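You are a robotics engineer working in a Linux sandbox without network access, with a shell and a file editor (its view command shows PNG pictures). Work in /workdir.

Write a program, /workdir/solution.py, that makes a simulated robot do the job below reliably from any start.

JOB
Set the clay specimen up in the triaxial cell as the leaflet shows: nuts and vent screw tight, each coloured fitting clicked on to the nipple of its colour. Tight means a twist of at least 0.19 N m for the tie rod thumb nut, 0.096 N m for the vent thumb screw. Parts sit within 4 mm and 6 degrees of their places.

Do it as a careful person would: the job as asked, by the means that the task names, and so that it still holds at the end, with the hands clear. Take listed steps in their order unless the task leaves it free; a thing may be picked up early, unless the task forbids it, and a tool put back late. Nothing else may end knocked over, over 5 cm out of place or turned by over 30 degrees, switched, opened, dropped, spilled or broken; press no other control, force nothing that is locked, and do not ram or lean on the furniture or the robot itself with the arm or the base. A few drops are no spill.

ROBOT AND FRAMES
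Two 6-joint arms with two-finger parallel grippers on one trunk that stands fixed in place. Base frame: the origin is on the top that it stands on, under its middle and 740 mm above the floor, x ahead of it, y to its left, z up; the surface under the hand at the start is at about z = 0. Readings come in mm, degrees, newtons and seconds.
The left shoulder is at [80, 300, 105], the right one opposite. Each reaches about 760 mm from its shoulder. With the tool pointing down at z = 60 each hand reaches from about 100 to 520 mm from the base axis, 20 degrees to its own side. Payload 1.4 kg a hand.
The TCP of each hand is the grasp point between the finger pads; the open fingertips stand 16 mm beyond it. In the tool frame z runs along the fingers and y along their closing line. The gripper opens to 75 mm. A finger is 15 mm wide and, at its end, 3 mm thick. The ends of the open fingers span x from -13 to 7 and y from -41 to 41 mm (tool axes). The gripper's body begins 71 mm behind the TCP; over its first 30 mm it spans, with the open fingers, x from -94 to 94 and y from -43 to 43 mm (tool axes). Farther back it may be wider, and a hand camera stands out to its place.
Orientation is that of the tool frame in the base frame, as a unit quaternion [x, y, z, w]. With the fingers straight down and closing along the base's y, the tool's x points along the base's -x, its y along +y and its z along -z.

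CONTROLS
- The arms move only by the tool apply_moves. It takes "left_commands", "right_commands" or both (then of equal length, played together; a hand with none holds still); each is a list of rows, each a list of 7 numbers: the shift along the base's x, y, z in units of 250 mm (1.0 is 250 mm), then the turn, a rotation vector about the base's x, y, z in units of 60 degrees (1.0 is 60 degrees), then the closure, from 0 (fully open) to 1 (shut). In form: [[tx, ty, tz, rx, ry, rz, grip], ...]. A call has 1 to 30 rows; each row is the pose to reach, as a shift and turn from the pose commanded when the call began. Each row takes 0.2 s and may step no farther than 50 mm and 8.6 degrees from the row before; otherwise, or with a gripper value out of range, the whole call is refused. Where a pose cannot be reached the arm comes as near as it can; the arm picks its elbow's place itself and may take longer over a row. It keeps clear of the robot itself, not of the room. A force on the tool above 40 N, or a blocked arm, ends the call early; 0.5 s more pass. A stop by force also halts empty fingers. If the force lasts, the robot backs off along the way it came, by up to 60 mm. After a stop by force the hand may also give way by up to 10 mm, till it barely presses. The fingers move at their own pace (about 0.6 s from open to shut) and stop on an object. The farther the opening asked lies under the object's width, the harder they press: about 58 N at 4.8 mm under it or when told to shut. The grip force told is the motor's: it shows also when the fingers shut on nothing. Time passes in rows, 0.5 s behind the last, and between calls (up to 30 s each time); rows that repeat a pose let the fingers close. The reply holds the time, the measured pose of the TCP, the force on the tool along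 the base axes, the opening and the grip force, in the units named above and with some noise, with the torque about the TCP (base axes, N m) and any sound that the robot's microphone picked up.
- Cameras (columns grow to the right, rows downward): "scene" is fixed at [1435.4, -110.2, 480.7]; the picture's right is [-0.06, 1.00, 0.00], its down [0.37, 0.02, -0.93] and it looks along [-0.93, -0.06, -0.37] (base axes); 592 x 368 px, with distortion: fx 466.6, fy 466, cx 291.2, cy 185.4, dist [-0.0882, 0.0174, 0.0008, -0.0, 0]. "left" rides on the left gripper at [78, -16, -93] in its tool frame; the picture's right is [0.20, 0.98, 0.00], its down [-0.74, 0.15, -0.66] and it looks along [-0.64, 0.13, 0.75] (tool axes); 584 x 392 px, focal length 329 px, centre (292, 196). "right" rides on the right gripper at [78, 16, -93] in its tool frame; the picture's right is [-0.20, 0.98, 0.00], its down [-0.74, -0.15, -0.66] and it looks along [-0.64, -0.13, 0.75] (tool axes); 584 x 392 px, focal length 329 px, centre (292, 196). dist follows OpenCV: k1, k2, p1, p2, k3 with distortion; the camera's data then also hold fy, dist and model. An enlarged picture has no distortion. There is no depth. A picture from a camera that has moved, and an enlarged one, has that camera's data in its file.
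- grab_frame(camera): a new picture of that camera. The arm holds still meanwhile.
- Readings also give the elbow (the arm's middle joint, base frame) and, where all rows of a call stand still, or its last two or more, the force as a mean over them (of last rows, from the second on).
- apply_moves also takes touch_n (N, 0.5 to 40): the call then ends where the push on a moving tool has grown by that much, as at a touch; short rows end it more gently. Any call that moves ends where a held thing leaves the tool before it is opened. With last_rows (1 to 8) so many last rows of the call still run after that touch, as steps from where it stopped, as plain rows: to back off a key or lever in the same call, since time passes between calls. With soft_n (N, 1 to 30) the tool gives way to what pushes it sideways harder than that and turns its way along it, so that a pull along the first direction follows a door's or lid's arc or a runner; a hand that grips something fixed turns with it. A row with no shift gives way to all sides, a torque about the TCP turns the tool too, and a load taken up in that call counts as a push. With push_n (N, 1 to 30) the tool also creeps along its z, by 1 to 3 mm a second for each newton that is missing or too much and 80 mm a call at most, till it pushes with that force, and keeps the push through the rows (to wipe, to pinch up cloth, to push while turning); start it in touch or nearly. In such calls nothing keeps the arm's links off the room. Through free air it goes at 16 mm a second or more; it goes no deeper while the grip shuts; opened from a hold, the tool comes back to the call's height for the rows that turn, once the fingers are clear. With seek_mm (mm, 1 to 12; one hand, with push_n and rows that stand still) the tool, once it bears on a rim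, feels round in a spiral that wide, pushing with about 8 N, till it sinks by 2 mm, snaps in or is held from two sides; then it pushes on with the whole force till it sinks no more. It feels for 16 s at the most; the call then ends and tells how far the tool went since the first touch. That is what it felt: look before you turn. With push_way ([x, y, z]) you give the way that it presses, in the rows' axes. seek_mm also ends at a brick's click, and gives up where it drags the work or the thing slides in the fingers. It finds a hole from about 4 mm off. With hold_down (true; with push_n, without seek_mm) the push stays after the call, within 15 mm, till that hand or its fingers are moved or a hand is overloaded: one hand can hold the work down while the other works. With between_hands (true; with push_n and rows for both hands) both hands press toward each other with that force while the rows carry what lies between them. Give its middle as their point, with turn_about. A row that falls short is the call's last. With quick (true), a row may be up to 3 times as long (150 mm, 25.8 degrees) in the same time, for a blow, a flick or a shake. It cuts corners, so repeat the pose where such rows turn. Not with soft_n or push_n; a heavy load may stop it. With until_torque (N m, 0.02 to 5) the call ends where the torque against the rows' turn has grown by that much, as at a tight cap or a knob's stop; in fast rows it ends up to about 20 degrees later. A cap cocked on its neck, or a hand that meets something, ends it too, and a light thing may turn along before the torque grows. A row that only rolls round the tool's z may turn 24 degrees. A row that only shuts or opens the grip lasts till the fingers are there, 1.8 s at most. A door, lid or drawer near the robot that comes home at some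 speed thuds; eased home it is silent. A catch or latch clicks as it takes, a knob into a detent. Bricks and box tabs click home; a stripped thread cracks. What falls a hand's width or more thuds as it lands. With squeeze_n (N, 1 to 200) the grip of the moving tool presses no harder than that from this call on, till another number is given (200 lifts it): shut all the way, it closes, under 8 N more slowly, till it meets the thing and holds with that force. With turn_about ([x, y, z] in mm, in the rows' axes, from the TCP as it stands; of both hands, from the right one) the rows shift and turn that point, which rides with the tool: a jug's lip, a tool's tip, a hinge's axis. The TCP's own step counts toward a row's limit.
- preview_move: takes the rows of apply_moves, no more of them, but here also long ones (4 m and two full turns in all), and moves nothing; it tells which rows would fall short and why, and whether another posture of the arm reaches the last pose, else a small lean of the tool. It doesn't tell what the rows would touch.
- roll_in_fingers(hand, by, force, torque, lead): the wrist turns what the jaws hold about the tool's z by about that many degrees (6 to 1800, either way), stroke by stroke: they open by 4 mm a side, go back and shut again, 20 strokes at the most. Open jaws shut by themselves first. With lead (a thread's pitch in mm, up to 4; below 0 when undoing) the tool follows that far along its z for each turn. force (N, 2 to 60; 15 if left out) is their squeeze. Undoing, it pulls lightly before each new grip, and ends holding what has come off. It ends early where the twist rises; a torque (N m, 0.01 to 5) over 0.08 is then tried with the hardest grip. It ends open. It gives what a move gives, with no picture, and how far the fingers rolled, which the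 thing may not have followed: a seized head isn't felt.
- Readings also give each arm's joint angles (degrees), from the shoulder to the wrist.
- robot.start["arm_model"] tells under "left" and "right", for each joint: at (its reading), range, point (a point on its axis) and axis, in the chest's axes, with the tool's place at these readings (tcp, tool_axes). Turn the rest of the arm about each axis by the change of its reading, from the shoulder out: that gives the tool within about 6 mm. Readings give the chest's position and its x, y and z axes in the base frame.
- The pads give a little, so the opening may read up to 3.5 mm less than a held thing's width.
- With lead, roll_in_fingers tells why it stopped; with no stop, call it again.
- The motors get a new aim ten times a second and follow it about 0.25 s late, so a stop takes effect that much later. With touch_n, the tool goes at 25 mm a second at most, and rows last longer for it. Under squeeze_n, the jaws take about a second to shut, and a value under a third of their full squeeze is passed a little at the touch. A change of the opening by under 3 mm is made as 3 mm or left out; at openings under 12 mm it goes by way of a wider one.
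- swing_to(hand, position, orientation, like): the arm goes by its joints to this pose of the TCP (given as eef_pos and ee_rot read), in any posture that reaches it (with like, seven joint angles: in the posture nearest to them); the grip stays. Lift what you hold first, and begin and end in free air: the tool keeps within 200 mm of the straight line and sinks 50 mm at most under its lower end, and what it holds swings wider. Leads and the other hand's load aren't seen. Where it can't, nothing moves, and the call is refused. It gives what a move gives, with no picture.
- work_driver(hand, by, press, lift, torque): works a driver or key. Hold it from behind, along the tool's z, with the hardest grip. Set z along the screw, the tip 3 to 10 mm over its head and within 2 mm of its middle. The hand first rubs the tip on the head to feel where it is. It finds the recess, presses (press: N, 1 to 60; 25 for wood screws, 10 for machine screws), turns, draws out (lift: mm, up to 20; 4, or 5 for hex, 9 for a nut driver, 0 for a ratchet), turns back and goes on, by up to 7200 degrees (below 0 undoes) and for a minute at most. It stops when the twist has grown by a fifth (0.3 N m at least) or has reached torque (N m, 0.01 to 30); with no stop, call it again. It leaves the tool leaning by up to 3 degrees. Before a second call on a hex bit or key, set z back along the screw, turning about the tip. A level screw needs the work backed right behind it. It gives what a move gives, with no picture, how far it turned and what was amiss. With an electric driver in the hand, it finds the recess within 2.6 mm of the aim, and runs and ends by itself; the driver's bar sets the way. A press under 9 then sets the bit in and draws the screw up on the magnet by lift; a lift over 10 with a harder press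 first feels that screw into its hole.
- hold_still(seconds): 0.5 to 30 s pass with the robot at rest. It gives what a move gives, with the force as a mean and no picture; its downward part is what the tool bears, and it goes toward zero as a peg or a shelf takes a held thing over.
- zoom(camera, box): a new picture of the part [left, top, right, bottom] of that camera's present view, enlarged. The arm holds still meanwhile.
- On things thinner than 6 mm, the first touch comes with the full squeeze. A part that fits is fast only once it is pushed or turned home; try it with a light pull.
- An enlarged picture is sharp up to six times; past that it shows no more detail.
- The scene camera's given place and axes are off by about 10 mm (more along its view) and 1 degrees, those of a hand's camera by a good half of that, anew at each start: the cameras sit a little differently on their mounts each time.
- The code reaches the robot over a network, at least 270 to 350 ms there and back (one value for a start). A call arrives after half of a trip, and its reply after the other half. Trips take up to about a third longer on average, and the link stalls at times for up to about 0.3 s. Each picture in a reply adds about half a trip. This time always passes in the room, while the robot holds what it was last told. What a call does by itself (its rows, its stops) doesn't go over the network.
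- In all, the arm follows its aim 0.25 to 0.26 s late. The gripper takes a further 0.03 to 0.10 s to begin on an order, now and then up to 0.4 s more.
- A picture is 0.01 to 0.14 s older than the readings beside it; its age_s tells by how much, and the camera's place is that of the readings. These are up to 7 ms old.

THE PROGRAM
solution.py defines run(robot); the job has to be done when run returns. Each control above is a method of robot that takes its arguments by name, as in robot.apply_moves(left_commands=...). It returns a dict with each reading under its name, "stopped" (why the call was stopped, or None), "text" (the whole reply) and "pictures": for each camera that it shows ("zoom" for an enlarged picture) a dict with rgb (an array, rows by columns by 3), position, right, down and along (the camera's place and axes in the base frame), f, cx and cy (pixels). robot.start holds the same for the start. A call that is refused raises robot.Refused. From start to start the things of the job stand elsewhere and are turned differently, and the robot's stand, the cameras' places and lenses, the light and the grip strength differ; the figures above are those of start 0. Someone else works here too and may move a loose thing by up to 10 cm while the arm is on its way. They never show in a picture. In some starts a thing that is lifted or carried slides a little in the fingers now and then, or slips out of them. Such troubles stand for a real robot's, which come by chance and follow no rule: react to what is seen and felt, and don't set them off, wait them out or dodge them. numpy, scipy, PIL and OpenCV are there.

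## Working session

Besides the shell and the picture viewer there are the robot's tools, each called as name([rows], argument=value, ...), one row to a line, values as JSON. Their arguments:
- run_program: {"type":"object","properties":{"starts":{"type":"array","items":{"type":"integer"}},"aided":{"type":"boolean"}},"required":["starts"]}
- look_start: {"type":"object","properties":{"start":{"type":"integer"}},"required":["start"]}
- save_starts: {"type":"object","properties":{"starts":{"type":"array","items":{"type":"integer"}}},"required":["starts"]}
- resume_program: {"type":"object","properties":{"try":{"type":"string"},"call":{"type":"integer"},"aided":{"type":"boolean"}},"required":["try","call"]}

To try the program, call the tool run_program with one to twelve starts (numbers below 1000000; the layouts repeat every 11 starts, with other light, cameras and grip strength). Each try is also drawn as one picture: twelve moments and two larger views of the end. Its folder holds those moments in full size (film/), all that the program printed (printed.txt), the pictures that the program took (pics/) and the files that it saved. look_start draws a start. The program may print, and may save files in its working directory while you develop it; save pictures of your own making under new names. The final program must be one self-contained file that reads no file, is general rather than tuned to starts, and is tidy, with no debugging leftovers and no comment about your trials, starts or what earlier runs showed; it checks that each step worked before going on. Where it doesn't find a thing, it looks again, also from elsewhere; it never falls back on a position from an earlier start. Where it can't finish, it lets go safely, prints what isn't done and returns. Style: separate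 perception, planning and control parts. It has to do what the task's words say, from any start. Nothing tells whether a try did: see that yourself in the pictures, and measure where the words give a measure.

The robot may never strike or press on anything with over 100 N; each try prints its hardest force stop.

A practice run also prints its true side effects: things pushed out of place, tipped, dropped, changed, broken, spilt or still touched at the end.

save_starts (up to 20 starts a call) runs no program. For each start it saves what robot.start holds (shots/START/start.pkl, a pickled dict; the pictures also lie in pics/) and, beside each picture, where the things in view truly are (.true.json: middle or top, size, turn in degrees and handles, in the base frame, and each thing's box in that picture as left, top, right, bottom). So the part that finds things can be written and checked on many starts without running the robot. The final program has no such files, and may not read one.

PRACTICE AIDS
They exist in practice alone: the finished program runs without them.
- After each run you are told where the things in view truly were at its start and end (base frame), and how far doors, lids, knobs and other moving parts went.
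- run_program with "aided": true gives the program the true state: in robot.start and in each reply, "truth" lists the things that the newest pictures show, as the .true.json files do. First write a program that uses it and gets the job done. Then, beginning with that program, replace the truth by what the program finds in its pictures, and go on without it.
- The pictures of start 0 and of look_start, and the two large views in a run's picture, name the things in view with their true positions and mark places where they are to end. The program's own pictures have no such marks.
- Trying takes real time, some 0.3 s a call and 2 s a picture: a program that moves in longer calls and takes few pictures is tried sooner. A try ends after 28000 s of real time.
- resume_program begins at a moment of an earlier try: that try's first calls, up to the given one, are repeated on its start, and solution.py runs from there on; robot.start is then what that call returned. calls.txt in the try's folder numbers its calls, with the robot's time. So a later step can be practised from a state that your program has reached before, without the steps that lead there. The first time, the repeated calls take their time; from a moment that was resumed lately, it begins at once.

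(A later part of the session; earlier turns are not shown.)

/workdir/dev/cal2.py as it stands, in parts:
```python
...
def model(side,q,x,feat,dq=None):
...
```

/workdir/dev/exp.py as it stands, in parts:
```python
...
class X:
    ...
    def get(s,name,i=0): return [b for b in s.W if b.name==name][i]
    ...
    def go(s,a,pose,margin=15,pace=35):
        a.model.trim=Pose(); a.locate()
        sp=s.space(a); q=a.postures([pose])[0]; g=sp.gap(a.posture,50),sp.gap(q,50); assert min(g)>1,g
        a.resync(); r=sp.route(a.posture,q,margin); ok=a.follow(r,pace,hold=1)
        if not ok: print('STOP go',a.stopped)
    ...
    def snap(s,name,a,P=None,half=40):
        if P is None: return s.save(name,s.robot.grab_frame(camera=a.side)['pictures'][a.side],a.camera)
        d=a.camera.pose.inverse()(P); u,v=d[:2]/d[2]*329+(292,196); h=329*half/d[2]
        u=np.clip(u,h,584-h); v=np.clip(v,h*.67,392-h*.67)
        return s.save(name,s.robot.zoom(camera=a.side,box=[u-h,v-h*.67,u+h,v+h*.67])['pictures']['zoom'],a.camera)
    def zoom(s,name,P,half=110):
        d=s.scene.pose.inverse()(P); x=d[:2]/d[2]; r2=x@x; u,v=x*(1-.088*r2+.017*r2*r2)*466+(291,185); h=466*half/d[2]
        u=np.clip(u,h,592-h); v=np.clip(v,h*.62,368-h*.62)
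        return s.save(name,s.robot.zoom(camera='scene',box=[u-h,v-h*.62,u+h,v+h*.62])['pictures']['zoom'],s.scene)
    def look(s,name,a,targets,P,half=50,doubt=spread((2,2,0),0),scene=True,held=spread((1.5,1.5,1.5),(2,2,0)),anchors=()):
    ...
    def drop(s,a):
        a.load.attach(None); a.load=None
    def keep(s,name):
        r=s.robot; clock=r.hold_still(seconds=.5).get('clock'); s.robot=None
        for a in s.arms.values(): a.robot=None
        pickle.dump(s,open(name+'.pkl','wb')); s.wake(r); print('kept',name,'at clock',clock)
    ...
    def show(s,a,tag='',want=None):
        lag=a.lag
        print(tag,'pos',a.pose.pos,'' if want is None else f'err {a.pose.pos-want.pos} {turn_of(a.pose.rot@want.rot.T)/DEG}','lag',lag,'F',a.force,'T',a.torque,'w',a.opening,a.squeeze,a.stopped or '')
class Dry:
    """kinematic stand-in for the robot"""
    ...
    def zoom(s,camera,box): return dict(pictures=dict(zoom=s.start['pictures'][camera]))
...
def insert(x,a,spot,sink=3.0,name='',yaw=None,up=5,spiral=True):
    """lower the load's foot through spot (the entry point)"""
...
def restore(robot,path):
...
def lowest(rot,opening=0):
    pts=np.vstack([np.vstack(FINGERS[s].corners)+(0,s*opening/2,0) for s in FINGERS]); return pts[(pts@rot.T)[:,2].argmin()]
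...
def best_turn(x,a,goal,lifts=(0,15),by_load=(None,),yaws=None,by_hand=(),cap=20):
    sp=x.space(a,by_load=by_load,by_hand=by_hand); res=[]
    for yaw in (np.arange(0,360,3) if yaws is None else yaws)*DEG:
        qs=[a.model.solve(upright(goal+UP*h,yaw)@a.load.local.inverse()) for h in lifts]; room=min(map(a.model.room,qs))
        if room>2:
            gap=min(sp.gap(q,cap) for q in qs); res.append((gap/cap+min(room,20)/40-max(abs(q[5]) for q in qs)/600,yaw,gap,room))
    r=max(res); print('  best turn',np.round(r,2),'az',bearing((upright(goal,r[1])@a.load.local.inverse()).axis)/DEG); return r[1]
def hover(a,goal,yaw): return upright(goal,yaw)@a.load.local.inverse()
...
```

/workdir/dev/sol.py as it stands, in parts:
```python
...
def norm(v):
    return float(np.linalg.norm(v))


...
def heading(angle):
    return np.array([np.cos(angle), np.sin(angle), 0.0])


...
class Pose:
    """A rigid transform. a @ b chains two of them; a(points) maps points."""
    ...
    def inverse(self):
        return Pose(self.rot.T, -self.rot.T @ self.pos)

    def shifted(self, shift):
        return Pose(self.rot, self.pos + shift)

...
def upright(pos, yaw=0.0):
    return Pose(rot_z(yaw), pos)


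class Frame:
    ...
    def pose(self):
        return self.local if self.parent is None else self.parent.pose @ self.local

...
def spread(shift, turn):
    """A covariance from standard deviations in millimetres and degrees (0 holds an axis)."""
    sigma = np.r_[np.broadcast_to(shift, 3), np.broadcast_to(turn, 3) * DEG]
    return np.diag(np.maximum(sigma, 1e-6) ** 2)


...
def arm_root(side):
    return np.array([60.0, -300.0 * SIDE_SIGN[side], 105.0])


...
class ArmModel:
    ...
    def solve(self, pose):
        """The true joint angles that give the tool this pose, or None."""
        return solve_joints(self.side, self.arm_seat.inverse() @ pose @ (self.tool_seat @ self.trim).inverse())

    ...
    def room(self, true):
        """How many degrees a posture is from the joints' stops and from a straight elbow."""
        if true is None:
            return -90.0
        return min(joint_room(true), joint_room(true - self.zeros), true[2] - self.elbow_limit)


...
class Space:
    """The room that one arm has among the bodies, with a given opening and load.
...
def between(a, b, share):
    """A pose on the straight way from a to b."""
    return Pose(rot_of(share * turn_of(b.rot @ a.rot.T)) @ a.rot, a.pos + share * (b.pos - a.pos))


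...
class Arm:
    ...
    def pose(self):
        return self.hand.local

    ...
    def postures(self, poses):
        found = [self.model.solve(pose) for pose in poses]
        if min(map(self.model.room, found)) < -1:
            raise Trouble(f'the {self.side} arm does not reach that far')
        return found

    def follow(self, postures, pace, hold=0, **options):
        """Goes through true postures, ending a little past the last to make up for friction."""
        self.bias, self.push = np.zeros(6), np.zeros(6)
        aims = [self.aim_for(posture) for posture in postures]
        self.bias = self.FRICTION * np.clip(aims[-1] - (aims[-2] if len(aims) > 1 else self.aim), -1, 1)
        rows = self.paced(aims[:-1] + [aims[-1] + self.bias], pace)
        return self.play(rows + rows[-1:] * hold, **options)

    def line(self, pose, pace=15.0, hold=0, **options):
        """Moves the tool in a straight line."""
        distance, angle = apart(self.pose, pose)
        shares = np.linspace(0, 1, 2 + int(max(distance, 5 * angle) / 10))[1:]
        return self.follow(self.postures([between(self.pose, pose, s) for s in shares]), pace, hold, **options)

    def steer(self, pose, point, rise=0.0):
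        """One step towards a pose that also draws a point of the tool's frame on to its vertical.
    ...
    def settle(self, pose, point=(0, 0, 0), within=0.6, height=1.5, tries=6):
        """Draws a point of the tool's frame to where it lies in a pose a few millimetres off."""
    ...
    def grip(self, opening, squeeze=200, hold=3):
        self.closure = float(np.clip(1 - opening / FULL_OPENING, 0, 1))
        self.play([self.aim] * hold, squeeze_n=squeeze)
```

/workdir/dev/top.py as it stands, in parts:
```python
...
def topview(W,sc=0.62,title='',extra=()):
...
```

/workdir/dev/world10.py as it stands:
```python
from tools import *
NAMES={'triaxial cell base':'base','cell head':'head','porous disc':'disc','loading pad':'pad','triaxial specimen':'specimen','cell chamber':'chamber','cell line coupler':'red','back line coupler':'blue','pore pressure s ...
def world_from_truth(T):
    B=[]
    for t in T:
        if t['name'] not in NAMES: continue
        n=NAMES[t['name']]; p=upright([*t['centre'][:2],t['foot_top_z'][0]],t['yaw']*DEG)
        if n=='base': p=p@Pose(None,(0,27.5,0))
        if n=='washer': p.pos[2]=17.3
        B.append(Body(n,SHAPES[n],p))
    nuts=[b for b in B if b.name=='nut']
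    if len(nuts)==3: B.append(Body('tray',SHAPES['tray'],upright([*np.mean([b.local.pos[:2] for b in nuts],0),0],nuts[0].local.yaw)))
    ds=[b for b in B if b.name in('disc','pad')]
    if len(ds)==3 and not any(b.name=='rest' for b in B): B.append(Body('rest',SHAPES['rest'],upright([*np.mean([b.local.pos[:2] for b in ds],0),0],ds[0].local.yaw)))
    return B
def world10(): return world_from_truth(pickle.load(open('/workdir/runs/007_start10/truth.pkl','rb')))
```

```bash
cd /workdir; cat dev/exp.py
```

```text
import sys; sys.path.insert(0,'/workdir/dev')
from world10 import *
import time
def known_world(T):
    B=world_from_truth(T)
    for t in T:
        if t['name']=='leaflet': B.append(Body('leaflet',SHAPES['leaflet'],upright([*t['centre'][:2],0],t['yaw']*DEG)))
    B.append(Body('trunk',SHAPES['trunk'],Pose()))
    return B
def tool_at(p,az,tilt,g=(0,0,0),roll=0): return Pose(aim(az,tilt)@rot_z(roll*DEG),p)@Pose(None,-np.array(g,float))
class X:
    """experiments on start 10 with the known calibration"""
    def __init__(s,robot,st=10):
        s.robot=robot; K=pickle.load(open(f'/workdir/dev/known{st}.pkl','rb'))
        s.W=known_world(pickle.load(open('/workdir/runs/007_start10/truth.pkl','rb')))
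        s.get('base').local=upright((409,-94.2,0),144.62*DEG)@Pose(None,(0,27.5,0))
        s.scene=Frame(Pose(*K['scene'])); s.arms={}; s.n=0
        for side in('left','right'):
            a=s.arms[side]=Arm(robot,side); a.model.adopt(K[side]['values']); a.model.covariance=K[side]['cov']; a.camera.local=Pose(*K[side]['mount']); a.locate()
        s.L,s.R=s.arms['left'],s.arms['right']; s.log=[]
    def get(s,name,i=0): return [b for b in s.W if b.name==name][i]
    def space(s,a,opening=None,**k):
        return Space(a.model,[b for b in s.W if b is not a.load],a.opening if opening is None else opening,a.load and (a.load.shape,a.load.local),**k)
    def go(s,a,pose,margin=15,pace=35):
        a.model.trim=Pose(); a.locate()
        sp=s.space(a); q=a.postures([pose])[0]; g=sp.gap(a.posture,50),sp.gap(q,50); assert min(g)>1,g
        a.resync(); r=sp.route(a.posture,q,margin); ok=a.follow(r,pace,hold=1)
        if not ok: print('STOP go',a.stopped)
    def save(s,name,p,frame):
        cv2.imwrite(name+'.png',p['rgb'][:,:,::-1])
        s.log.append(dict(name=name,pic={k:v for k,v in p.items() if k!='rgb'},cam=(frame.pose.rot,frame.pose.pos),hands={k:(a.pose.rot,a.pose.pos,a.opening) for k,a in s.arms.items()}))
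        pickle.dump(s.log,open('log.pkl','wb')); return View(p,Frame(frame.pose))
    def snap(s,name,a,P=None,half=40):
        if P is None: return s.save(name,s.robot.grab_frame(camera=a.side)['pictures'][a.side],a.camera)
        d=a.camera.pose.inverse()(P); u,v=d[:2]/d[2]*329+(292,196); h=329*half/d[2]
        u=np.clip(u,h,584-h); v=np.clip(v,h*.67,392-h*.67)
        return s.save(name,s.robot.zoom(camera=a.side,box=[u-h,v-h*.67,u+h,v+h*.67])['pictures']['zoom'],a.camera)
    def zoom(s,name,P,half=110):
        d=s.scene.pose.inverse()(P); x=d[:2]/d[2]; r2=x@x; u,v=x*(1-.088*r2+.017*r2*r2)*466+(291,185); h=466*half/d[2]
        u=np.clip(u,h,592-h); v=np.clip(v,h*.62,368-h*.62)
        return s.save(name,s.robot.zoom(camera='scene',box=[u-h,v-h*.62,u+h,v+h*.62])['pictures']['zoom'],s.scene)
    def look(s,name,a,targets,P,half=50,doubt=spread((2,2,0),0),scene=True,held=spread((1.5,1.5,1.5),(2,2,0)),anchors=()):
        if isinstance(s.robot,Dry): return
        a.note(s.robot.hold_still(seconds=1.0)); a.model.trim=Pose(); a.locate()
        vs=[s.snap(name+'_h',a,P,half)]+([s.zoom(name+'_s',P,max(half*1.5,105))] if scene else [])
        vs[0].frame=a.camera; vs[0].screens=a.fingers
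        if scene: vs[1].screens=[a.palm]
        B=list(targets)+list(anchors)+([a.load] if a.load else [])
        free={a.hand:a.model.doubt(a.joints,a.factors)+spread(2.5,.3),**{b:doubt for b in targets}}
        if a.load: free[a.load]=held
        f=Fit([(vs[0],B)]+[(v,B+a.fingers) for v in vs[1:]],free,s.W)
        if anchors: f.scan(a.hand,free[a.hand],1500)
        if a.load: f.scan(a.load,held)
        for b in targets: f.scan(b,doubt)
        f.refine((6,4,3,2,2)); d=f.drift().reshape(-1,6)/[1,1,1,DEG,DEG,DEG]
        for fr,dd in zip(f.frames,d): print('  look',name,getattr(fr,'name','hand'),dd,'sd',np.sqrt(np.diag(f.covariance(fr)))[:3],[np.round(f.support(fr if fr is not a.hand else (list(anchors)+[None])[0],v),2).tolist() for v in vs])
        a.believe()
        for v,(_,bb),t in zip(vs,f.sights,'hs'): cv2.imwrite(f'{name}_{t}o.png',draw(v,bb,s.W))
        return f
    def hold(s,a,b):
        b.attach(a.hand); a.load=b
    def drop(s,a):
        a.load.attach(None); a.load=None
    def keep(s,name):
        r=s.robot; clock=r.hold_still(seconds=.5).get('clock'); s.robot=None
        for a in s.arms.values(): a.robot=None
        pickle.dump(s,open(name+'.pkl','wb')); s.wake(r); print('kept',name,'at clock',clock)
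    def wake(s,r):
        s.robot=r
        for a in s.arms.values(): a.robot=r
        return s
    def show(s,a,tag='',want=None):
        lag=a.lag
        print(tag,'pos',a.pose.pos,'' if want is None else f'err {a.pose.pos-want.pos} {turn_of(a.pose.rot@want.rot.T)/DEG}','lag',lag,'F',a.force,'T',a.torque,'w',a.opening,a.squeeze,a.stopped or '')
class Dry:
    """kinematic stand-in for the robot"""
    class Refused(Exception): pass
    def __init__(s,st=10):
        s.start=pickle.load(open(f'/workdir/shots/{st}/start.pkl','rb')); s.r=dict(s.start); s.rows=0; s.calls=0
    def apply_moves(s,**k):
        s.calls+=1
        for side in('left','right'):
            rows=k.get(side+'_commands')
            if not rows: continue
            R=np.array(rows); s.rows+=len(R); assert len(R)<=30
            prev=np.zeros(7)
            for r in R:
                assert norm(r[:3]-prev[:3])*250<=50*(3 if k.get('quick') else 1),'step'; assert norm(turn_of(rot_of(r[3:6]*60*DEG)@rot_of(prev[3:6]*60*DEG).T))/DEG<=8.6*(3 if k.get('quick') else 1),'turn'; prev=r
            s.r[side+'_eef_pos']=np.array(s.r[side+'_eef_pos'])+R[-1,:3]*250
            s.r[side+'_ee_rot']=(Rotation.from_rotvec(R[-1,3:6]*60*DEG)*Rotation.from_quat(s.r[side+'_ee_rot'])).as_quat()
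            s.r[side+'_gripper_width']=75*(1-R[-1,6])
            q=solve_joints(side,Pose(Rotation.from_quat(s.r[side+'_ee_rot']).as_matrix(),s.r[side+'_eef_pos']))
            if q is not None: s.r[side+'_joint angles']=np.insert(q,2,0)
        return dict(s.r,stopped=None,text='')
    def swing_to(s,hand,position,orientation,like=None):
        s.r[hand+'_eef_pos']=np.array(position); s.r[hand+'_ee_rot']=np.array(orientation); return dict(s.r,stopped=None,text='')
    def hold_still(s,**k): return dict(s.r,stopped=None,text='')
    def grab_frame(s,camera): return s.start
    def zoom(s,camera,box): return dict(pictures=dict(zoom=s.start['pictures'][camera]))
def best_az(x,a,p,tilt,g,opening,lifts=(0,),load=None,skip=(),azs=range(-180,180,5),off=0,by_hand=(),cap=25):
    res=[]; sp=Space(a.model,[b for b in x.W if b not in skip],opening,load,by_hand=by_hand)
    for az in azs:
        qs=[a.model.solve(tool_at(p+UP*h+off*heading((az+90)*DEG),az,tilt,g)) for h in lifts]; room=min(map(a.model.room,qs))
        if room>3:
            gap=min(sp.gap(q,cap) for q in qs); res.append((gap/cap+min(room,20)/40-max(abs(q[5]) for q in qs)/600,az,gap,room))
    r=max(res); print('  best az',np.round(r,2)); return r[1]
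def pick(x,a,b,h,tilt,g,opening,squeeze=200,up=40,az=None,off=0,half=45,back=0,lift=None,weight=0):
    if az is None: az=best_az(x,a,b.pose.pos+UP*h,tilt,g,opening,(0,up),skip=[b],off=off,by_hand=[None])
    tool=lambda: tool_at(b.pose.pos+UP*h+off*heading((az+90)*DEG),az,tilt,g)
    d=UP*up-back*heading(az*DEG)
    a.grip(opening); x.go(a,tool().shifted(d)); x.look(f'pick{b.name[:4]}{x.n}',a,[b],b.pose.pos+UP*h*.7,half); x.n+=1
    a.line(tool().shifted(d*.6),10); a.line(tool(),8); a.settle(tool()); x.show(a,'at '+b.name,tool())
    a.grip(0,squeeze,hold=6); x.show(a,'gripped',tool()); x.hold(a,b)
    b.local.pos[1]=round(b.local.pos[1]/42)*42
    a.weight=weight; T=a.pose.shifted(UP*(lift or up)); a.line(T,10,hold=2); x.show(a,'lifted',T)
    return az
def hover_for(a,goal):
    """tool pose that puts the load at goal (keeping the load's present yaw)"""
    return upright(goal,a.load.pose.yaw)@a.load.local.inverse()
def sounds(a): return [l for l in a.text.split('\n') if not l.startswith(('left_','right_','chest','clock','left j','right j','stops so'))]

def foot(a): return a.load.local.pos
def insert(x,a,spot,sink=3.0,name='',yaw=None,up=5,spiral=True):
    """lower the load's foot through spot (the entry point)"""
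    T=lambda h: upright(spot+UP*h,a.load.pose.yaw if yaw is None else yaw)@a.load.local.inverse()
    G=T(0); P=foot(a); z=lambda: a.load.pose.pos[2]-spot[2]
    a.line(G.shifted(UP*up),6); a.settle(G.shifted(UP*up),P,0.5,3)
    h=up; tr=[]
    while z()>-sink and h>-sink-4:
        h-=1; a.steer(G.shifted(UP*h),P); tr.append(np.round(a.load.pose.pos-spot,1).tolist())
    print(' insert',name,tr)
    if z()>-sink+1 and spiral:
        here=G.shifted(UP*z()); a.bias[:]=0; a.press(here,P,(0,0,-3.5)); print('  pressed',a.load.pose.pos-spot)
        for k in range(6):
            if z()<-sink: break
            rows=[a.aim_for(a.postures([here.shifted((2+k+i/10)*heading(i*2*np.pi/10))])[0]) for i in range(10)]
            a.play(rows); print('  spiral',k,a.load.pose.pos-spot)
    return z()<-sink+1,G

def restore(robot,path):
    x=pickle.load(open('/workdir/runs/'+path+'.pkl','rb')).wake(robot); x.log=[]
    K=pickle.load(open('/workdir/dev/known10.pkl','rb'))
    for a in x.arms.values():
        if len(a.model.values)!=33 or not hasattr(a.model,'elbow_limit'):
            a.model=ArmModel(a.side); a.model.adopt(K[a.side]['values']); a.model.covariance=K[a.side]['cov']; a.camera.local=Pose(*K[a.side]['mount']); a.locate()
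        if isinstance(robot,Dry):
            T=tool_pose(a.side,a.aim); robot.r.update({a.side+'_eef_pos':T.pos,a.side+'_ee_rot':Rotation.from_matrix(T.rot).as_quat(),a.side+'_joint angles':np.insert(a.aim,2,0),a.side+'_gripper_width':a.opening})
    return x
def lowest(rot,opening=0):
    pts=np.vstack([np.vstack(FINGERS[s].corners)+(0,s*opening/2,0) for s in FINGERS]); return pts[(pts@rot.T)[:,2].argmin()]
def set_down(x,a,goal,force=3,opening=None,name='',yaw=None,up=6):
    G=upright(goal,a.load.pose.yaw if yaw is None else yaw)@a.load.local.inverse(); P=foot(a); b=a.load
    a.line(G.shifted(UP*up),6); a.settle(G.shifted(UP*up),P,.7,3); tr=[]
    for h in np.arange(up-1.5,-3,-1.5): a.steer(G.shifted(UP*h),P); tr.append(np.round(b.pose.pos-goal,1).tolist())
    print(' down',name,tr); w=a.weight
    a.bias[:]=0; a.press(G,P,(0,0,-force)); print('   pressed',b.pose.pos-goal,'lean',b.pose.lean/DEG)
    a.weight=0; a.press(G,P,(0,0,0)); print('   eased',b.pose.pos-goal)
    a.grip(opening); x.drop(a); x.show(a,'open',G); b.local=upright(goal,b.local.yaw)

def tip_pose(rot,p): return Pose(rot,p-rot@lowest(rot))
def best_tip(x,a,pts,skip=(),verbose=True):
    sp=Space(a.model,x.W,0,by_hand=skip); res=[]
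    az0=bearing(pts[0]-arm_root(a.side))/DEG
    for az in az0+np.arange(-20,21,10):
        for tilt in range(35,71,4):
            for roll in (-100,-85,-70,-55,-40,0,40,55,70,85,100):
                R=aim(az,tilt)@rot_z(roll*DEG); qs=[a.model.solve(tip_pose(R,p)) for p in pts]; room=min(map(a.model.room,qs))
                if room>0:
                    gap=min(sp.gap(q,8) for q in qs)
                    if gap>2: res.append((min(room,25)+gap,az,tilt,roll,room,gap))
    res.sort(reverse=True)
    if verbose: print(np.round(res[:3],1))
    return res and aim(res[0][1],res[0][2])@rot_z(res[0][3]*DEG)
def hook_pose(corner,az,depth=6,tilt=55,roll=-90):
    R=aim(az,tilt)@rot_z(roll*DEG); P=np.array([6.2,0,15.4]); low=lowest(R); 
    T=Pose(R,(0,0,0)); f=heading(az*DEG); tip=R@P; z=(R@low)[2]
    pos=corner+f*depth-tip; pos[2]=-z
    return Pose(R,pos)
def why(x,a,T,opening=None,limit=10):
    q=a.model.solve(T); out=[("room",round(float(a.model.room(q)),1))]
    if q is None: return out
    for b in x.W:
        if b is a.load: continue
        sp=Space(a.model,[b],a.opening if opening is None else opening,a.load and (a.load.shape,a.load.local)); movers=sp.movers
        for k,m in enumerate(movers):
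            sp.movers=[(m[0],m[1],[None])]; g=sp.hand_gap(T,limit)
            if g<limit: out.append((b.name,['f+','f-','palm','load'][k],round(float(g),1)))
        sp.movers=[]; g=sp.gap(q,limit)
        if g<limit-.01: out.append((b.name,'links',round(float(g),1)))
    out.append(('palm z',round(T(PALMS[a.side].skin)[:,2].min(),1)))
    return out
def best_turn(x,a,goal,lifts=(0,15),by_load=(None,),yaws=None,by_hand=(),cap=20):
    sp=x.space(a,by_load=by_load,by_hand=by_hand); res=[]
    for yaw in (np.arange(0,360,3) if yaws is None else yaws)*DEG:
        qs=[a.model.solve(upright(goal+UP*h,yaw)@a.load.local.inverse()) for h in lifts]; room=min(map(a.model.room,qs))
        if room>2:
            gap=min(sp.gap(q,cap) for q in qs); res.append((gap/cap+min(room,20)/40-max(abs(q[5]) for q in qs)/600,yaw,gap,room))
    r=max(res); print('  best turn',np.round(r,2),'az',bearing((upright(goal,r[1])@a.load.local.inverse()).axis)/DEG); return r[1]
def hover(a,goal,yaw): return upright(goal,yaw)@a.load.local.inverse()
def pad_pose(p,az,tilt,roll,opening=75):
    sgn=1 if roll<0 else -1
    R=aim(az,tilt)@rot_z(roll*DEG); P=np.array([6.2,sgn*(opening/2-.36),15.4]); pos=p-R@P; pos[2]=p[2]-(R@lowest(R,opening))[2]
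    return Pose(R,pos),P
def peg_pose(a,p,az,lean):
    """tool pose with the held ram's lowest point at height p[2], its axis over p at z=8"""
    L=a.load.local; t0=np.arccos(-(L.rot[2,2]))/DEG
    R=aim(az,t0+lean); ax=R@L.rot[:,2]; foot_=R@L.pos
    z=p[2]+6*np.sqrt(1-ax[2]**2); s=(8-z)/ax[2]
    pos=np.r_[p[:2]-(foot_+s*ax)[:2],z-foot_[2]]
    return Pose(R,pos)
```

```bash
cd /workdir; ls runs/033_start10 runs/033_start10/film; tail -3 runs/033_start10/calls.txt; cat dev/world10.py dev/tools.py dev/top.py dev/feas.py dev/dry.py dev/build.py dev/mont.py; df -h /workdir | tail -1
```

```text
runs/033_start10:
calls.txt
film
film.png
h0.png
log.pkl
pickram5_h.png
pickram5_ho.png
pickram5_s.png
pickram5_so.png
pics
printed.txt
ram2_h.png
ram2_ho.png
ram2_s.png
ram2_so.png
ram_h.png
ram_ho.png
ram_s.png
ram_so.png
rest_h.png
rest_ho.png
rest_s.png
rest_so.png
s6.pkl
s7.pkl
s8.pkl
solution.py
z0.png
z1.png
z2.png
z3.png
z4.png
z5.png

runs/033_start10/film:
00_373s.png
01_373s.png
02_393s.png
03_393s.png
04_393s.png
05_417s.png
06_417s.png
07_441s.png
08_441s.png
09_441s.png
10_452s.png
11_452s.png
299 449.1 s zoom
300 449.7 s zoom
301 451.5 s hold_still
from tools import *
NAMES={'triaxial cell base':'base','cell head':'head','porous disc':'disc','loading pad':'pad','triaxial specimen':'specimen','cell chamber':'chamber','cell line coupler':'red','back line coupler':'blue','pore pressure sensor':'yellow','tie rod thumb nut':'nut','tie rod washer':'washer','loading ram':'ram','vent thumb screw':'vent screw','disc rest':'rest'}
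def world_from_truth(T):
    B=[]
    for t in T:
        if t['name'] not in NAMES: continue
        n=NAMES[t['name']]; p=upright([*t['centre'][:2],t['foot_top_z'][0]],t['yaw']*DEG)
        if n=='base': p=p@Pose(None,(0,27.5,0))
        if n=='washer': p.pos[2]=17.3
        B.append(Body(n,SHAPES[n],p))
    nuts=[b for b in B if b.name=='nut']
    if len(nuts)==3: B.append(Body('tray',SHAPES['tray'],upright([*np.mean([b.local.pos[:2] for b in nuts],0),0],nuts[0].local.yaw)))
    ds=[b for b in B if b.name in('disc','pad')]
    if len(ds)==3 and not any(b.name=='rest' for b in B): B.append(Body('rest',SHAPES['rest'],upright([*np.mean([b.local.pos[:2] for b in ds],0),0],ds[0].local.yaw)))
    return B
def world10(): return world_from_truth(pickle.load(open('/workdir/runs/007_start10/truth.pkl','rb')))
import sys; sys.path.insert(0,'/workdir/dev')
from sol import *
import pickle, json
np.set_printoptions(precision=2,suppress=True,linewidth=170)
def draw(view,bodies,screens=(),sc=1,color=None):
    im=cv2.resize(view.rgb[:,:,::-1].copy(),None,fx=sc,fy=sc,interpolation=cv2.INTER_CUBIC)
    for b in bodies:
        e=Edges(view,b,[*bodies,*screens],4)
        if not len(e): continue
        e.search(2); g,t=e.misfit(1.5)
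        for p,k in zip(e.pixels,t):
            p=((p+.5)*sc-.5).round().astype(int)
            cv2.circle(im,tuple(p.tolist()),1 if sc>1 else 0,color or ((255,0,255) if k>.25 else (0,0,255)),-1)
    return im
def sheet(name,ims,cols=3):
    h=max(i.shape[0] for i in ims); w=max(i.shape[1] for i in ims)
    M=np.zeros((h*((len(ims)+cols-1)//cols),w*cols,3),np.uint8)
    for k,i in enumerate(ims): M[k//cols*h:k//cols*h+i.shape[0],k%cols*w:k%cols*w+i.shape[1]]=i
    cv2.imwrite(f'/workdir/v/{name}.png',M)
def loadlog(run):
    import glob
    d=glob.glob(f'/workdir/runs/{run:03d}_*')[0]
    L=pickle.load(open(d+'/log.pkl','rb'))
    for l in L: l['pic']['rgb']=cv2.imread(f"{d}/{l['name']}.png")[:,:,::-1].copy()
    return {l['name']:l for l in L},d
def shift_search(view,bodies,reach,screens=(),blur=2.0):
    g=cv2.GaussianBlur(view.rgb.astype(np.float32),(0,0),1.0)
    gx,gy=cv2.Sobel(g,cv2.CV_32F,1,0)/8,cv2.Sobel(g,cv2.CV_32F,0,1)/8
    mag=np.sqrt((gx**2+gy**2).sum(2))
    maps=[]
    for k in range(8):
        a=k*np.pi/8; d=np.linalg.norm(gx*np.cos(a)+gy*np.sin(a),axis=2)
        m=(d/(mag+1e-3))**8*np.clip((mag-2)/10,0,1)
        m=cv2.GaussianBlur(m,(0,0),blur); m-=cv2.GaussianBlur(m,(0,0),4*blur)
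        maps.append(np.pad(m,reach))
    S=np.zeros((2*reach+1,)*2,np.float32)
    for b in bodies:
        e=Edges(view,b,[*bodies,*screens],5)
        for p,n in zip(e.pixels.round().astype(int),e.normals):
            S+=maps[int(round(np.arctan2(n[1],n[0])/np.pi*8))%8][p[1]:p[1]+2*reach+1,p[0]:p[0]+2*reach+1]
    i=np.unravel_index(S.argmax(),S.shape)
    return np.array([i[1]-reach,i[0]-reach]),S.max()
from feas import *
def topview(W,sc=0.62,title='',extra=()):
    im=np.full((int(900*sc),int(1000*sc),3),255,np.uint8)
    px=lambda p:(int((330-p[1])*sc),int((900-p[0])*sc))
    for r in (500,600,700): cv2.circle(im,px((60,-300)),int(r*sc),(200,200,200),1,cv2.LINE_AA)
    cv2.circle(im,px((60,300)),int(600*sc),(200,230,200),1,cv2.LINE_AA)
    def put(sh,pose,col):
        for c in sh.corners:
            P=np.array([px(p) for p in pose(c)]); cv2.polylines(im,[cv2.convexHull(P)],True,col,1,cv2.LINE_AA)
        for x,y,r,f,t,_ in sh.drums:
            for z in (f,t): cv2.circle(im,px(pose((x,y,z))),int(r*sc+.5),col,1,cv2.LINE_AA)
    for b in W: put(b.shape,b.pose,dict(specimen=(0,0,200),chamber=(200,150,0),head=(255,0,0),rest=(0,140,220),red=(0,0,255),blue=(255,0,0),yellow=(0,190,190)).get(b.name,(0,0,0)))
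    for sh,pose in extra: put(sh,pose,(200,0,200))
    cv2.putText(im,title,(5,20),0,.6,(0,0,0),1); return im
if __name__=='__main__':
    ims=[]
    for s in range(11):
        W=layout(s); ims.append(topview(W,.47,str(s))); g=lambda n:[b for b in W if b.name==n]
        rest=g('rest')[0]; r=lambda p:round(norm((p-arm_root('right'))[:2]))
        print(s,'yaw',round(rest.pose.yaw/DEG),'radial',round(bearing(rest.pose.pos-arm_root('right'))/DEG),'pad,disc,disc',[r(rest.pose((x,0,0))) for x in (70,0,-70)],'corners near/far',r(rest.pose((100,30,0))),r(rest.pose((100,-30,0))),'far end',r(rest.pose((-100,0,0))),'spec',r(g('specimen')[0].pose.pos),'head',r(g('head')[0].pose.pos),'cham',r(g('chamber')[0].pose.pos))
    sheet('a',ims,4)
from exp import *
def layout(s):
    T=json.load(open(f'/workdir/shots/{s}/pics/000_scene.true.json'))['things']
    for side in('left','right'):
        for t in json.load(open(f'/workdir/shots/{s}/pics/000_{side}.true.json'))['things']:
            if not any(u['name']==t['name'] and u['centre']==t['centre'] for u in T): T.append(t)
    return known_world(T)
def tool_at(p,az,tilt,g=(0,0,0)): return Pose(aim(az,tilt),p)@Pose(None,-np.array(g,float))
def table(model,W,p,opening,tilts,g=(0,0,0),lift=0,by_hand=(),azs=range(-180,180,10),minroom=4):
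    sp=Space(model,W,opening,by_hand=by_hand)
    for tilt in tilts:
        row=[]
        for az in azs:
            qs=[model.solve(tool_at(p+UP*h,az,tilt,g)) for h in {0,lift}]
            if min(map(model.room,qs))<minroom: continue
            gap=min(sp.gap(q,30) for q in qs)
            if gap>0: row.append(f'{az}:{gap:.0f}')
        if row: print('   tilt',tilt,' '.join(row))
if __name__=='__main__':
  for s in map(int,sys.argv[1:]):
    W=layout(s); base=[b for b in W if b.name=='base'][0]; C=base.pose.pos
    W=[b for b in W if b.name not in('chamber','specimen','disc','pad')]
    print('layout',s,'C',C,'n',base.pose.yaw/DEG-90)
    for side in('right','left'):
        M=ArmModel(side)
        for name,z,g in(('disc1',42,(0,0,9)),('spec',100,(0,0,0)),('disc2',126,(0,0,9))):
            print(' ',side,name)
            table(M,W,C+UP*z,44,range(-60,76,5),g,lift=15,azs=range(-180,180,5))
import os,runpy,sys; os.makedirs('/tmp/dry',exist_ok=True); os.chdir('/tmp/dry'); sys.path.insert(0,'/workdir/dev')
from exp import Dry,Arm
Arm.STIFFNESS=Arm.STIFFNESS*1e4
r=Dry(); runpy.run_path('/workdir/solution.py')['run'](r); print('calls',r.calls,'rows',r.rows)
import glob,sys
parts=sorted(glob.glob('/workdir/src/[a-z]_*.py'))
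txt=''.join(open(p).read() for p in parts)
open('/workdir/dev/sol.py','w').write(txt)
if len(sys.argv)>1: open('/workdir/solution.py','w').write(txt)
import sys, cv2, numpy as np
# mont.py out cols file...
out, cols, fs = sys.argv[1], int(sys.argv[2]), sys.argv[3:]
import os
sc=float(os.environ.get('SC',1))
ims=[cv2.imread(f) for f in fs]
if sc!=1: ims=[cv2.resize(i,None,fx=sc,fy=sc,interpolation=cv2.INTER_AREA) for i in ims]
h=max(i.shape[0] for i in ims); w=max(i.shape[1] for i in ims)
rows=(len(ims)+cols-1)//cols
M=np.zeros((h*rows,w*cols,3),np.uint8)
for k,(i,f) in enumerate(zip(ims,fs)):
    i=i.copy(); cv2.putText(i,f.split('/')[-1][:-4],(3,14),0,0.45,(255,0,255),1)
    M[k//cols*h:k//cols*h+i.shape[0],k%cols*w:k%cols*w+i.shape[1]]=i
cv2.imwrite('/workdir/v/'+out+'.png',M)
/dev/vda        252G  2.0G   80G   3% /
```

View /workdir/start0/pics/000_scene.png

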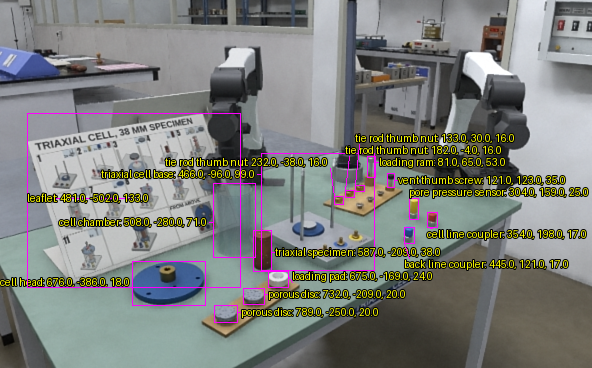

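```bash
cd /workdir; export OMP_NUM_THREADS=1; cat > dev/q6.py <<'E'
from top import *
x=restore(Dry(),'033_start10/s8'); a=x.R; rest=x.get('rest'); rest.local=upright((739,-258,0),161*DEG)
print([(b.name,b.pose.pos.round().tolist(),b.parent and getattr(b.parent,'name','hand')) for b in x.W])
print(a.model.elbow_limit)
W=[b for b in x.W if b.name!='ram']
def end_pose(B,d,tilt,z=1.5,op=75):
    R=aim(B.yaw/DEG-180,tilt); P=np.array([6.2,0,15.4]); p=B((100-d,0,0)); pos=p-R@P; pos[2]=z-(R@lowest(R,op))[2]; return Pose(R,pos)
a.load=None; x.W=W
for d in (8,14,20):
  for tilt in (36,40,44,47):
    print(d,tilt,why(x,a,end_pose(rest.pose,d,tilt),75))
cv2.imwrite('/workdir/v/a.png',topview(W,.8))
E
timeout 100 python3 dev/q6.py
```

```text
[('base', [393.0, -117.0, 0.0], None), ('disc', [805.0, -281.0, 16.0], 'rest'), ('disc', [739.0, -258.0, 16.0], 'rest'), ('specimen', [525.0, 62.0, 0.0], None), ('pad', [673.0, -235.0, 16.0], 'rest'), ('chamber', [380.0, 120.0, 0.0], None), ('head', [668.0, -375.0, 0.0], None), ('ram', [670.0, -191.0, 27.0], 'hand'), ('nut', [217.0, -26.0, 8.0], None), ('nut', [186.0, 25.0, 8.0], None), ('nut', [155.0, 76.0, 8.0], None), ('vent screw', [183.0, 166.0, 12.0], None), ('red', [493.0, -62.0, 22.0], None), ('blue', [452.0, -33.0, 26.0], None), ('yellow', [410.0, -3.0, 26.0], None), ('washer', [277.0, 10.0, 17.0], None), ('washer', [246.0, 61.0, 17.0], None), ('washer', [215.0, 112.0, 17.0], None), ('tray', [186.0, 25.0, 0.0], None), ('rest', [739.0, -258.0, 0.0], None), ('leaflet', [466.0, -519.0, 0.0], None), ('trunk', [0.0, 0.0, 0.0], None)]
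60.32167810477834
8 36 [('room', -13.6), ('rest', 'f+', 7.1), ('rest', 'f-', 7.1), ('palm z', np.float64(35.3))]
8 40 [('room', -2.8), ('rest', 'f+', 7.1), ('rest', 'f-', 7.1), ('palm z', np.float64(26.3))]
8 44 [('room', 5.8), ('rest', 'f+', 7.1), ('rest', 'f-', 7.1), ('palm z', np.float64(17.1))]
8 47 [('room', 11.4), ('rest', 'f+', 7.1), ('rest', 'f-', 7.1), ('palm z', np.float64(10.2))]
14 36 [('room', -17.7), ('rest', 'f+', 7.0), ('rest', 'f-', 7.0), ('palm z', np.float64(35.3))]
14 40 [('room', -5.8), ('rest', 'f+', 7.0), ('rest', 'f-', 7.0), ('palm z', np.float64(26.3))]
14 44 [('room', 3.3), ('rest', 'f+', 7.0), ('rest', 'f-', 7.0), ('palm z', np.float64(17.1))]
14 47 [('room', 9.1), ('rest', 'f+', 7.0), ('rest', 'f-', 7.0), ('palm z', np.float64(10.2))]
20 36 [('room', -22.6), ('rest', 'f+', 7.0), ('rest', 'f-', 7.0), ('palm z', np.float64(35.3))]
20 40 [('room', -9.1), ('rest', 'f+', 7.0), ('rest', 'f-', 7.0), ('palm z', np.float64(26.3))]
20 44 [('room', 0.6), ('rest', 'f+', 7.0), ('rest', 'f-', 7.0), ('palm z', np.float64(17.1))]
20 47 [('room', 6.7), ('rest', 'f+', 7.0), ('rest', 'f-', 7.0), ('palm z', np.float64(10.2))]
```

View /workdir/v/a.png

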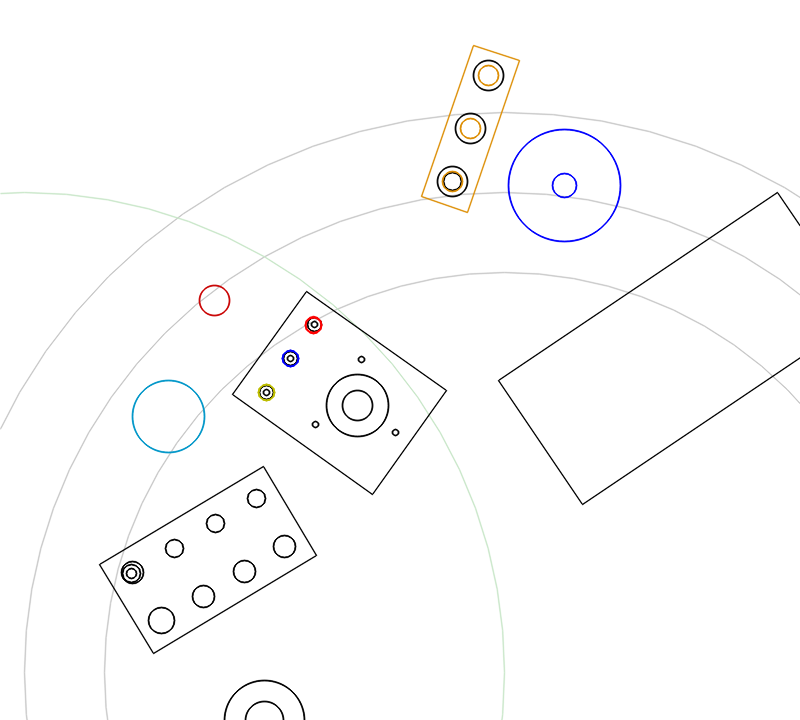

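```bash
cd /workdir; export OMP_NUM_THREADS=1; cat >> dev/exp.py <<'E'
def end_pose(B,d,tilt,z=1.5,op=75):
    R=aim(B.yaw/DEG-180,tilt); P=np.array([6.2,0,15.4]); p=B((100-d,0,0)); pos=p-R@P; pos[2]=z-(R@lowest(R,op))[2]; return Pose(R,pos)
E
cat > dev/q7.py <<'E'
from top import *
x=restore(Dry(),'033_start10/s8'); a=x.R; rest=x.get('rest'); rest.local=B0=upright((739,-258,0),161*DEG)
W=[b for b in x.W if b.name!='ram']; a.load=None; x.W=W
others=[b for b in W if b.name not in('rest','disc','pad')]
sp=Space(a.model,others,60,by_hand=[None])
res=[]
for X in range(560,630,10):
  for Y in range(-290,-170,15):
    for h in range(150,211,10):
        B=upright((X,Y,0),h*DEG)
        if norm((B((-70,0,0))-arm_root('right'))[:2])>612: continue
        g=30
        for s in (1,.75,.5,.25):
            Bs=between(B0,B,s); q=a.model.solve(end_pose(Bs,14,46))
            if a.model.room(q)<3: g=-9;break
            g=min(g,sp.gap(q,30),*[b.shape.gap(b.pose.inverse()(Bs(rest.shape.skin)),30) for b in others])
            if g<0: break
        res.append((g,X,Y,h))
res.sort(reverse=True); print(np.round(res[:12]))
E
timeout 300 python3 dev/q7.py
```

```text
[[   6.  600. -260.  190.]
 [   6.  600. -275.  190.]
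 [   4.  590. -275.  190.]
 [   3.  580. -245.  200.]
 [   3.  590. -230.  200.]
 [   2.  590. -260.  190.]
 [   2.  580. -275.  190.]
 [   2.  590. -245.  200.]
 [   2.  590. -200.  210.]
 [   1.  570. -215.  210.]
 [   0.  580. -200.  210.]
 [   0.  590. -185.  210.]]
```

```bash
cd /workdir; export OMP_NUM_THREADS=1; cat >> dev/exp.py <<'E'
def end_tilt(a,B,d=14,room=9):
    return next((t for t in range(14,48,1) if a.model.room(a.model.solve(end_pose(B,d,t)))>room),47)
E
sed -i 's/q=a.model.solve(end_pose(Bs,14,46))/q=a.model.solve(end_pose(Bs,14,end_tilt(a,Bs)))/; s/res.append((g,X,Y,h))/res.append((g,X,Y,h,end_tilt(a,B)))/' dev/q7.py; timeout 500 python3 dev/q7.py
```

```text
[[  25.  590. -185.  210.   14.]
 [  25.  580. -215.  200.   14.]
 [  24.  560. -230.  200.   14.]
 [  24.  580. -185.  210.   14.]
 [  24.  570. -215.  200.   14.]
 [  24.  580. -200.  200.   14.]
 [  23.  570. -230.  190.   14.]
 [  23.  590. -215.  200.   14.]
 [  23.  590. -245.  190.   14.]
 [  23.  570. -185.  210.   14.]
 [  23.  580. -245.  190.   14.]
 [  23.  590. -230.  190.   14.]]
```

```bash
cd /workdir; export OMP_NUM_THREADS=1; cat > solution.py <<'E'
import sys; sys.path.insert(0,'/workdir/dev')
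from exp import *
def run(robot):
    x=restore(robot,'033_start10/s8'); a=x.R; rest=x.get('rest'); ram=x.get('ram'); tray=x.get('tray'); rest.local=upright((739,-258,0),161*DEG)
    a.line(a.pose.shifted((-30,0,40)),10)
    spot=tray.pose((120,0,38)); yaw=best_turn(x,a,spot,(-25,20),by_load=[tray]); x.go(a,hover(a,spot+UP*20,yaw),12,30)
    x.look('holder',a,[],spot,60,anchors=[tray,x.get('vent screw'),x.get('nut',2),x.get('washer',2)],held=spread(1,(3,3,0)))
    ok,G=insert(x,a,spot,name='ram',yaw=yaw); print(ok)
    a.bias[:]=0; a.line(G.shifted(UP*-28),5); print(ram.pose.pos-spot); a.weight=0; a.line(G.shifted(UP*-30),5); a.grip(40); x.drop(a); ram.local=upright(spot-UP*30)
    a.line(a.pose.shifted(UP*35),10); x.zoom('z0',spot); x.keep('s9')
    T=lambda B=None:end_pose(B or rest.pose,14,45)
    a.grip(75); x.go(a,T().shifted(UP*35-20*heading(-19*DEG)),12,30)
    x.look('rest',a,[rest],rest.pose((70,0,15)),70,doubt=spread((3,3,0),(0,0,2)),anchors=[x.get('pad'),x.get('disc',1),x.get('disc',0),x.get('head')])
    a.line(T().shifted(UP*14),8); a.settle(T().shifted(UP*14),(6,0,15))
    for h in (10,6,3,1,0): a.steer(T().shifted(UP*h),(6,0,15))
    x.show(a,'at board',T()); a.grip(0,14,hold=7); x.show(a,'gripped',T()); x.zoom('z1',rest.pose((80,0,20))); x.snap('h1',a); x.keep('s10')
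    B0,B1=rest.pose,upright((580,-235,0),190*DEG); Bs=[between(B0,B1,s) for s in np.linspace(0,1,21)]
    poses=[end_pose(B,14,45-(45-22)*s,z=4) for B,s in zip(Bs,np.linspace(0,1,21))]
    for k in (1,11):
        a.follow(a.postures(poses[k:k+10]),7,hold=1); x.show(a,'slid',poses[k+9]); x.zoom(f'z{2+k//11}',Bs[k+9]((40,0,20)),150)
    rest.local=B1; a.line(a.pose.shifted(UP*-2),5); a.grip(75); a.line(a.pose.shifted(UP*50),10); x.keep('s11')
E
timeout 200 python3 dev/dry.py
```

```text
  best turn [ 1.15  2.15 13.   44.14] az 81.97962590881728
 insert ram [[0.1, 0.1, 2.3], [0.1, 0.0, 1.3], [0.1, -0.0, 0.3], [0.1, -0.0, -0.7], [0.1, -0.0, -1.7], [0.1, -0.0, -2.7], [0.1, -0.0, -3.7]]
True
[  0.5   -0.07 -29.64]
kept s9 at clock 0.0
at board pos [ 651.56 -227.84   15.81] err [ 0.02  0.04 -0.96] [-0.15  0.08 -0.02] lag [-0.  0. -0.  0. -0.  0.] F [ 1.5 -0.1  0.6] T [0.01 0.01 0.  ] w 75.0 0.0 
gripped pos [ 651.56 -227.84   15.81] err [ 0.02  0.04 -0.96] [-0.15  0.08 -0.02] lag [-0.  0. -0.  0. -0.  0.] F [ 1.5 -0.1  0.6] T [0.01 0.01 0.  ] w 0.0 0.0 
kept s10 at clock 0.0
slid pos [ 569.77 -238.52   22.85] err [-0.68  0.97  2.58] [ 0.12 -0.11  0.3 ] lag [ 0. -0.  0. -0.  0.  0.] F [ 1.5 -0.1  0.6] T [0.01 0.01 0.  ] w 0.0 0.0 
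slid pos [ 494.1  -249.2    21.84] err [-1.18  0.73  1.23] [0.03 0.08 0.26] lag [ 0.  0. -0.  0.  0.  0.] F [ 1.5 -0.1  0.6] T [0.01 0.01 0.  ] w 0.0 0.0 
kept s11 at clock 0.0
calls 30 rows 153
```

resume_program(try="033_start10", call=301)

```text
start 10: the program ran to its end; ended at 541 s after 57 calls; force stops 0; side effects: none; picture: runs/034_start10/film.png
truly, at the start (base frame, mm): triaxial cell base middle [409.0, -94.0, 99.0], turned 145.0 degrees; porous disc middle [815.0, -264.0, 20.0], turned 128.0 degrees; porous disc middle [772.0, -209.0, 20.0], turned 128.0 degrees; triaxial specimen middle [648.0, -73.0, 38.0], turned 166.0 degrees; loading pad middle [729.0, -154.0, 24.0], turned 128.0 degrees; cell chamber middle [545.0, -268.0, 71.0], turned 119.0 degrees; cell head middle [668.0, -375.0, 18.0], turned 141.0 degrees; loading ram middle [123.0, 129.0, 53.0], turned 121.0 degrees; tie rod thumb nut middle [217.0, -26.0, 16.0], turned 121.0 degrees; tie rod thumb nut middle [186.0, 25.0, 16.0], turned 121.0 degrees; tie rod thumb nut middle [155.0, 76.0, 16.0], turned 121.0 degrees; vent thumb screw middle [183.0, 166.0, 35.0], turned 121.0 degrees; cell line coupler middle [400.0, 222.0, 17.0], turned 120.0 degrees; back line coupler middle [493.0, 89.0, 17.0], turned 119.0 degrees; pore pressure sensor middle [453.0, 174.0, 25.0], turned 161.0 degrees; leaflet middle [466.0, -519.0, 133.0], turned 124.0 degrees
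truly, at the end (base frame, mm): triaxial cell base middle [409.0, -94.0, 99.0], turned 145.0 degrees; porous disc middle [658.0, -223.0, 20.0], turned -170.0 degrees; porous disc middle [589.0, -235.0, 20.0], turned -170.0 degrees; triaxial specimen middle [526.0, 59.0, 38.0], turned 137.0 degrees; loading pad middle [520.0, -246.0, 24.0], turned -171.0 degrees; cell chamber middle [384.0, 118.0, 71.0], turned 166.0 degrees; cell head middle [668.0, -375.0, 18.0], turned 141.0 degrees; loading ram middle [123.0, 128.0, 53.0], turned 123.0 degrees; tie rod thumb nut middle [217.0, -27.0, 16.0], turned 121.0 degrees; tie rod thumb nut middle [186.0, 24.0, 16.0], turned 121.0 degrees; tie rod thumb nut middle [155.0, 76.0, 16.0], turned 121.0 degrees; vent thumb screw middle [183.0, 165.0, 35.0], turned 121.0 degrees; cell line coupler middle [494.0, -64.0, 44.0], turned 86.0 degrees; back line coupler middle [452.0, -34.0, 44.0], turned 110.0 degrees; pore pressure sensor middle [410.0, -4.0, 52.0], turned 141.0 degrees; disc rest middle [589.0, -235.0, 8.0], turned -170.0 degrees
  best turn [ 1.15  2.15 13.   44.14] az 81.97962590881728
  look holder hand [ 0.1   1.38 -1.36  0.22 -0.16 -0.02] sd [0.26 0.31 0.4 ] [[0.49, 57.0], [0.71, 247.0]]
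  look holder ram [ 0.81 -0.79 -0.07 -0.24 -0.28 -0.  ] sd [0.27 0.29 0.12] [[0.98, 167.0], [0.95, 60.0]]
 insert ram [[0.4, 0.1, 4.2], [0.3, -0.2, 3.3], [0.2, -0.7, 1.7], [-0.3, 0.3, 1.4], [-0.1, 0.8, 0.6], [-0.0, 0.9, 0.1], [0.3, 0.5, -0.6], [-0.4, 1.4, -2.0], [-0.3, 1.1, -2.3], [-0.3, 0.7, -3.6]]
True
[ -0.8    1.1  -26.79]
kept s9 at clock 492.2
  look rest hand [ 0.25  0.43  1.31 -0.03 -0.03 -0.01] sd [0.07 0.04 0.08] [[0.97, 253.0], [1.0, 193.0]]
  look rest rest [ 0.54 -0.59 -0.    0.    0.   -1.08] sd [0.06 0.03 0.  ] [[0.57, 142.0], [0.66, 130.0]]
at board pos [ 651.9  -225.48   22.13] err [0.1  0.03 5.35] [-0.08 -0.42 -0.08] lag [-0.    0.8  -0.32  0.24 -0.08  0.01] F [2.9 1.5 1.1] T [ 0.    0.04 -0.01] w 74.7 0.0 
gripped pos [ 650.79 -225.48   17.87] err [-1.01  0.03  1.1 ] [-0.16  0.06 -0.06] lag [-0.07  0.48 -0.44  0.17 -0.08  0.01] F [-0.2   0.12  0.3 ] T [ 0.    0.05 -0.01] w 59.4 12.6 
kept s10 at clock 524.6
slid pos [ 572.96 -237.08   20.51] err [2.6  1.21 0.25] [ 0.   -0.7   0.03] lag [-0.07 -0.46  0.01  1.03 -0.34 -0.18] F [ 1.9  1.7 -0.4] T [-0.02 -0.08 -0.01] w 59.4 12.9 
slid pos [ 499.78 -249.64   20.8 ] err [4.5  0.29 0.19] [ 0.01 -0.85 -0.13] lag [ 0.06 -0.5   0.37  1.07 -0.23 -0.26] F [ 2.8  0.5 -0.4] T [-0.03 -0.07 -0.01] w 59.4 13.0 
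kept s11 at clock 540.6
```

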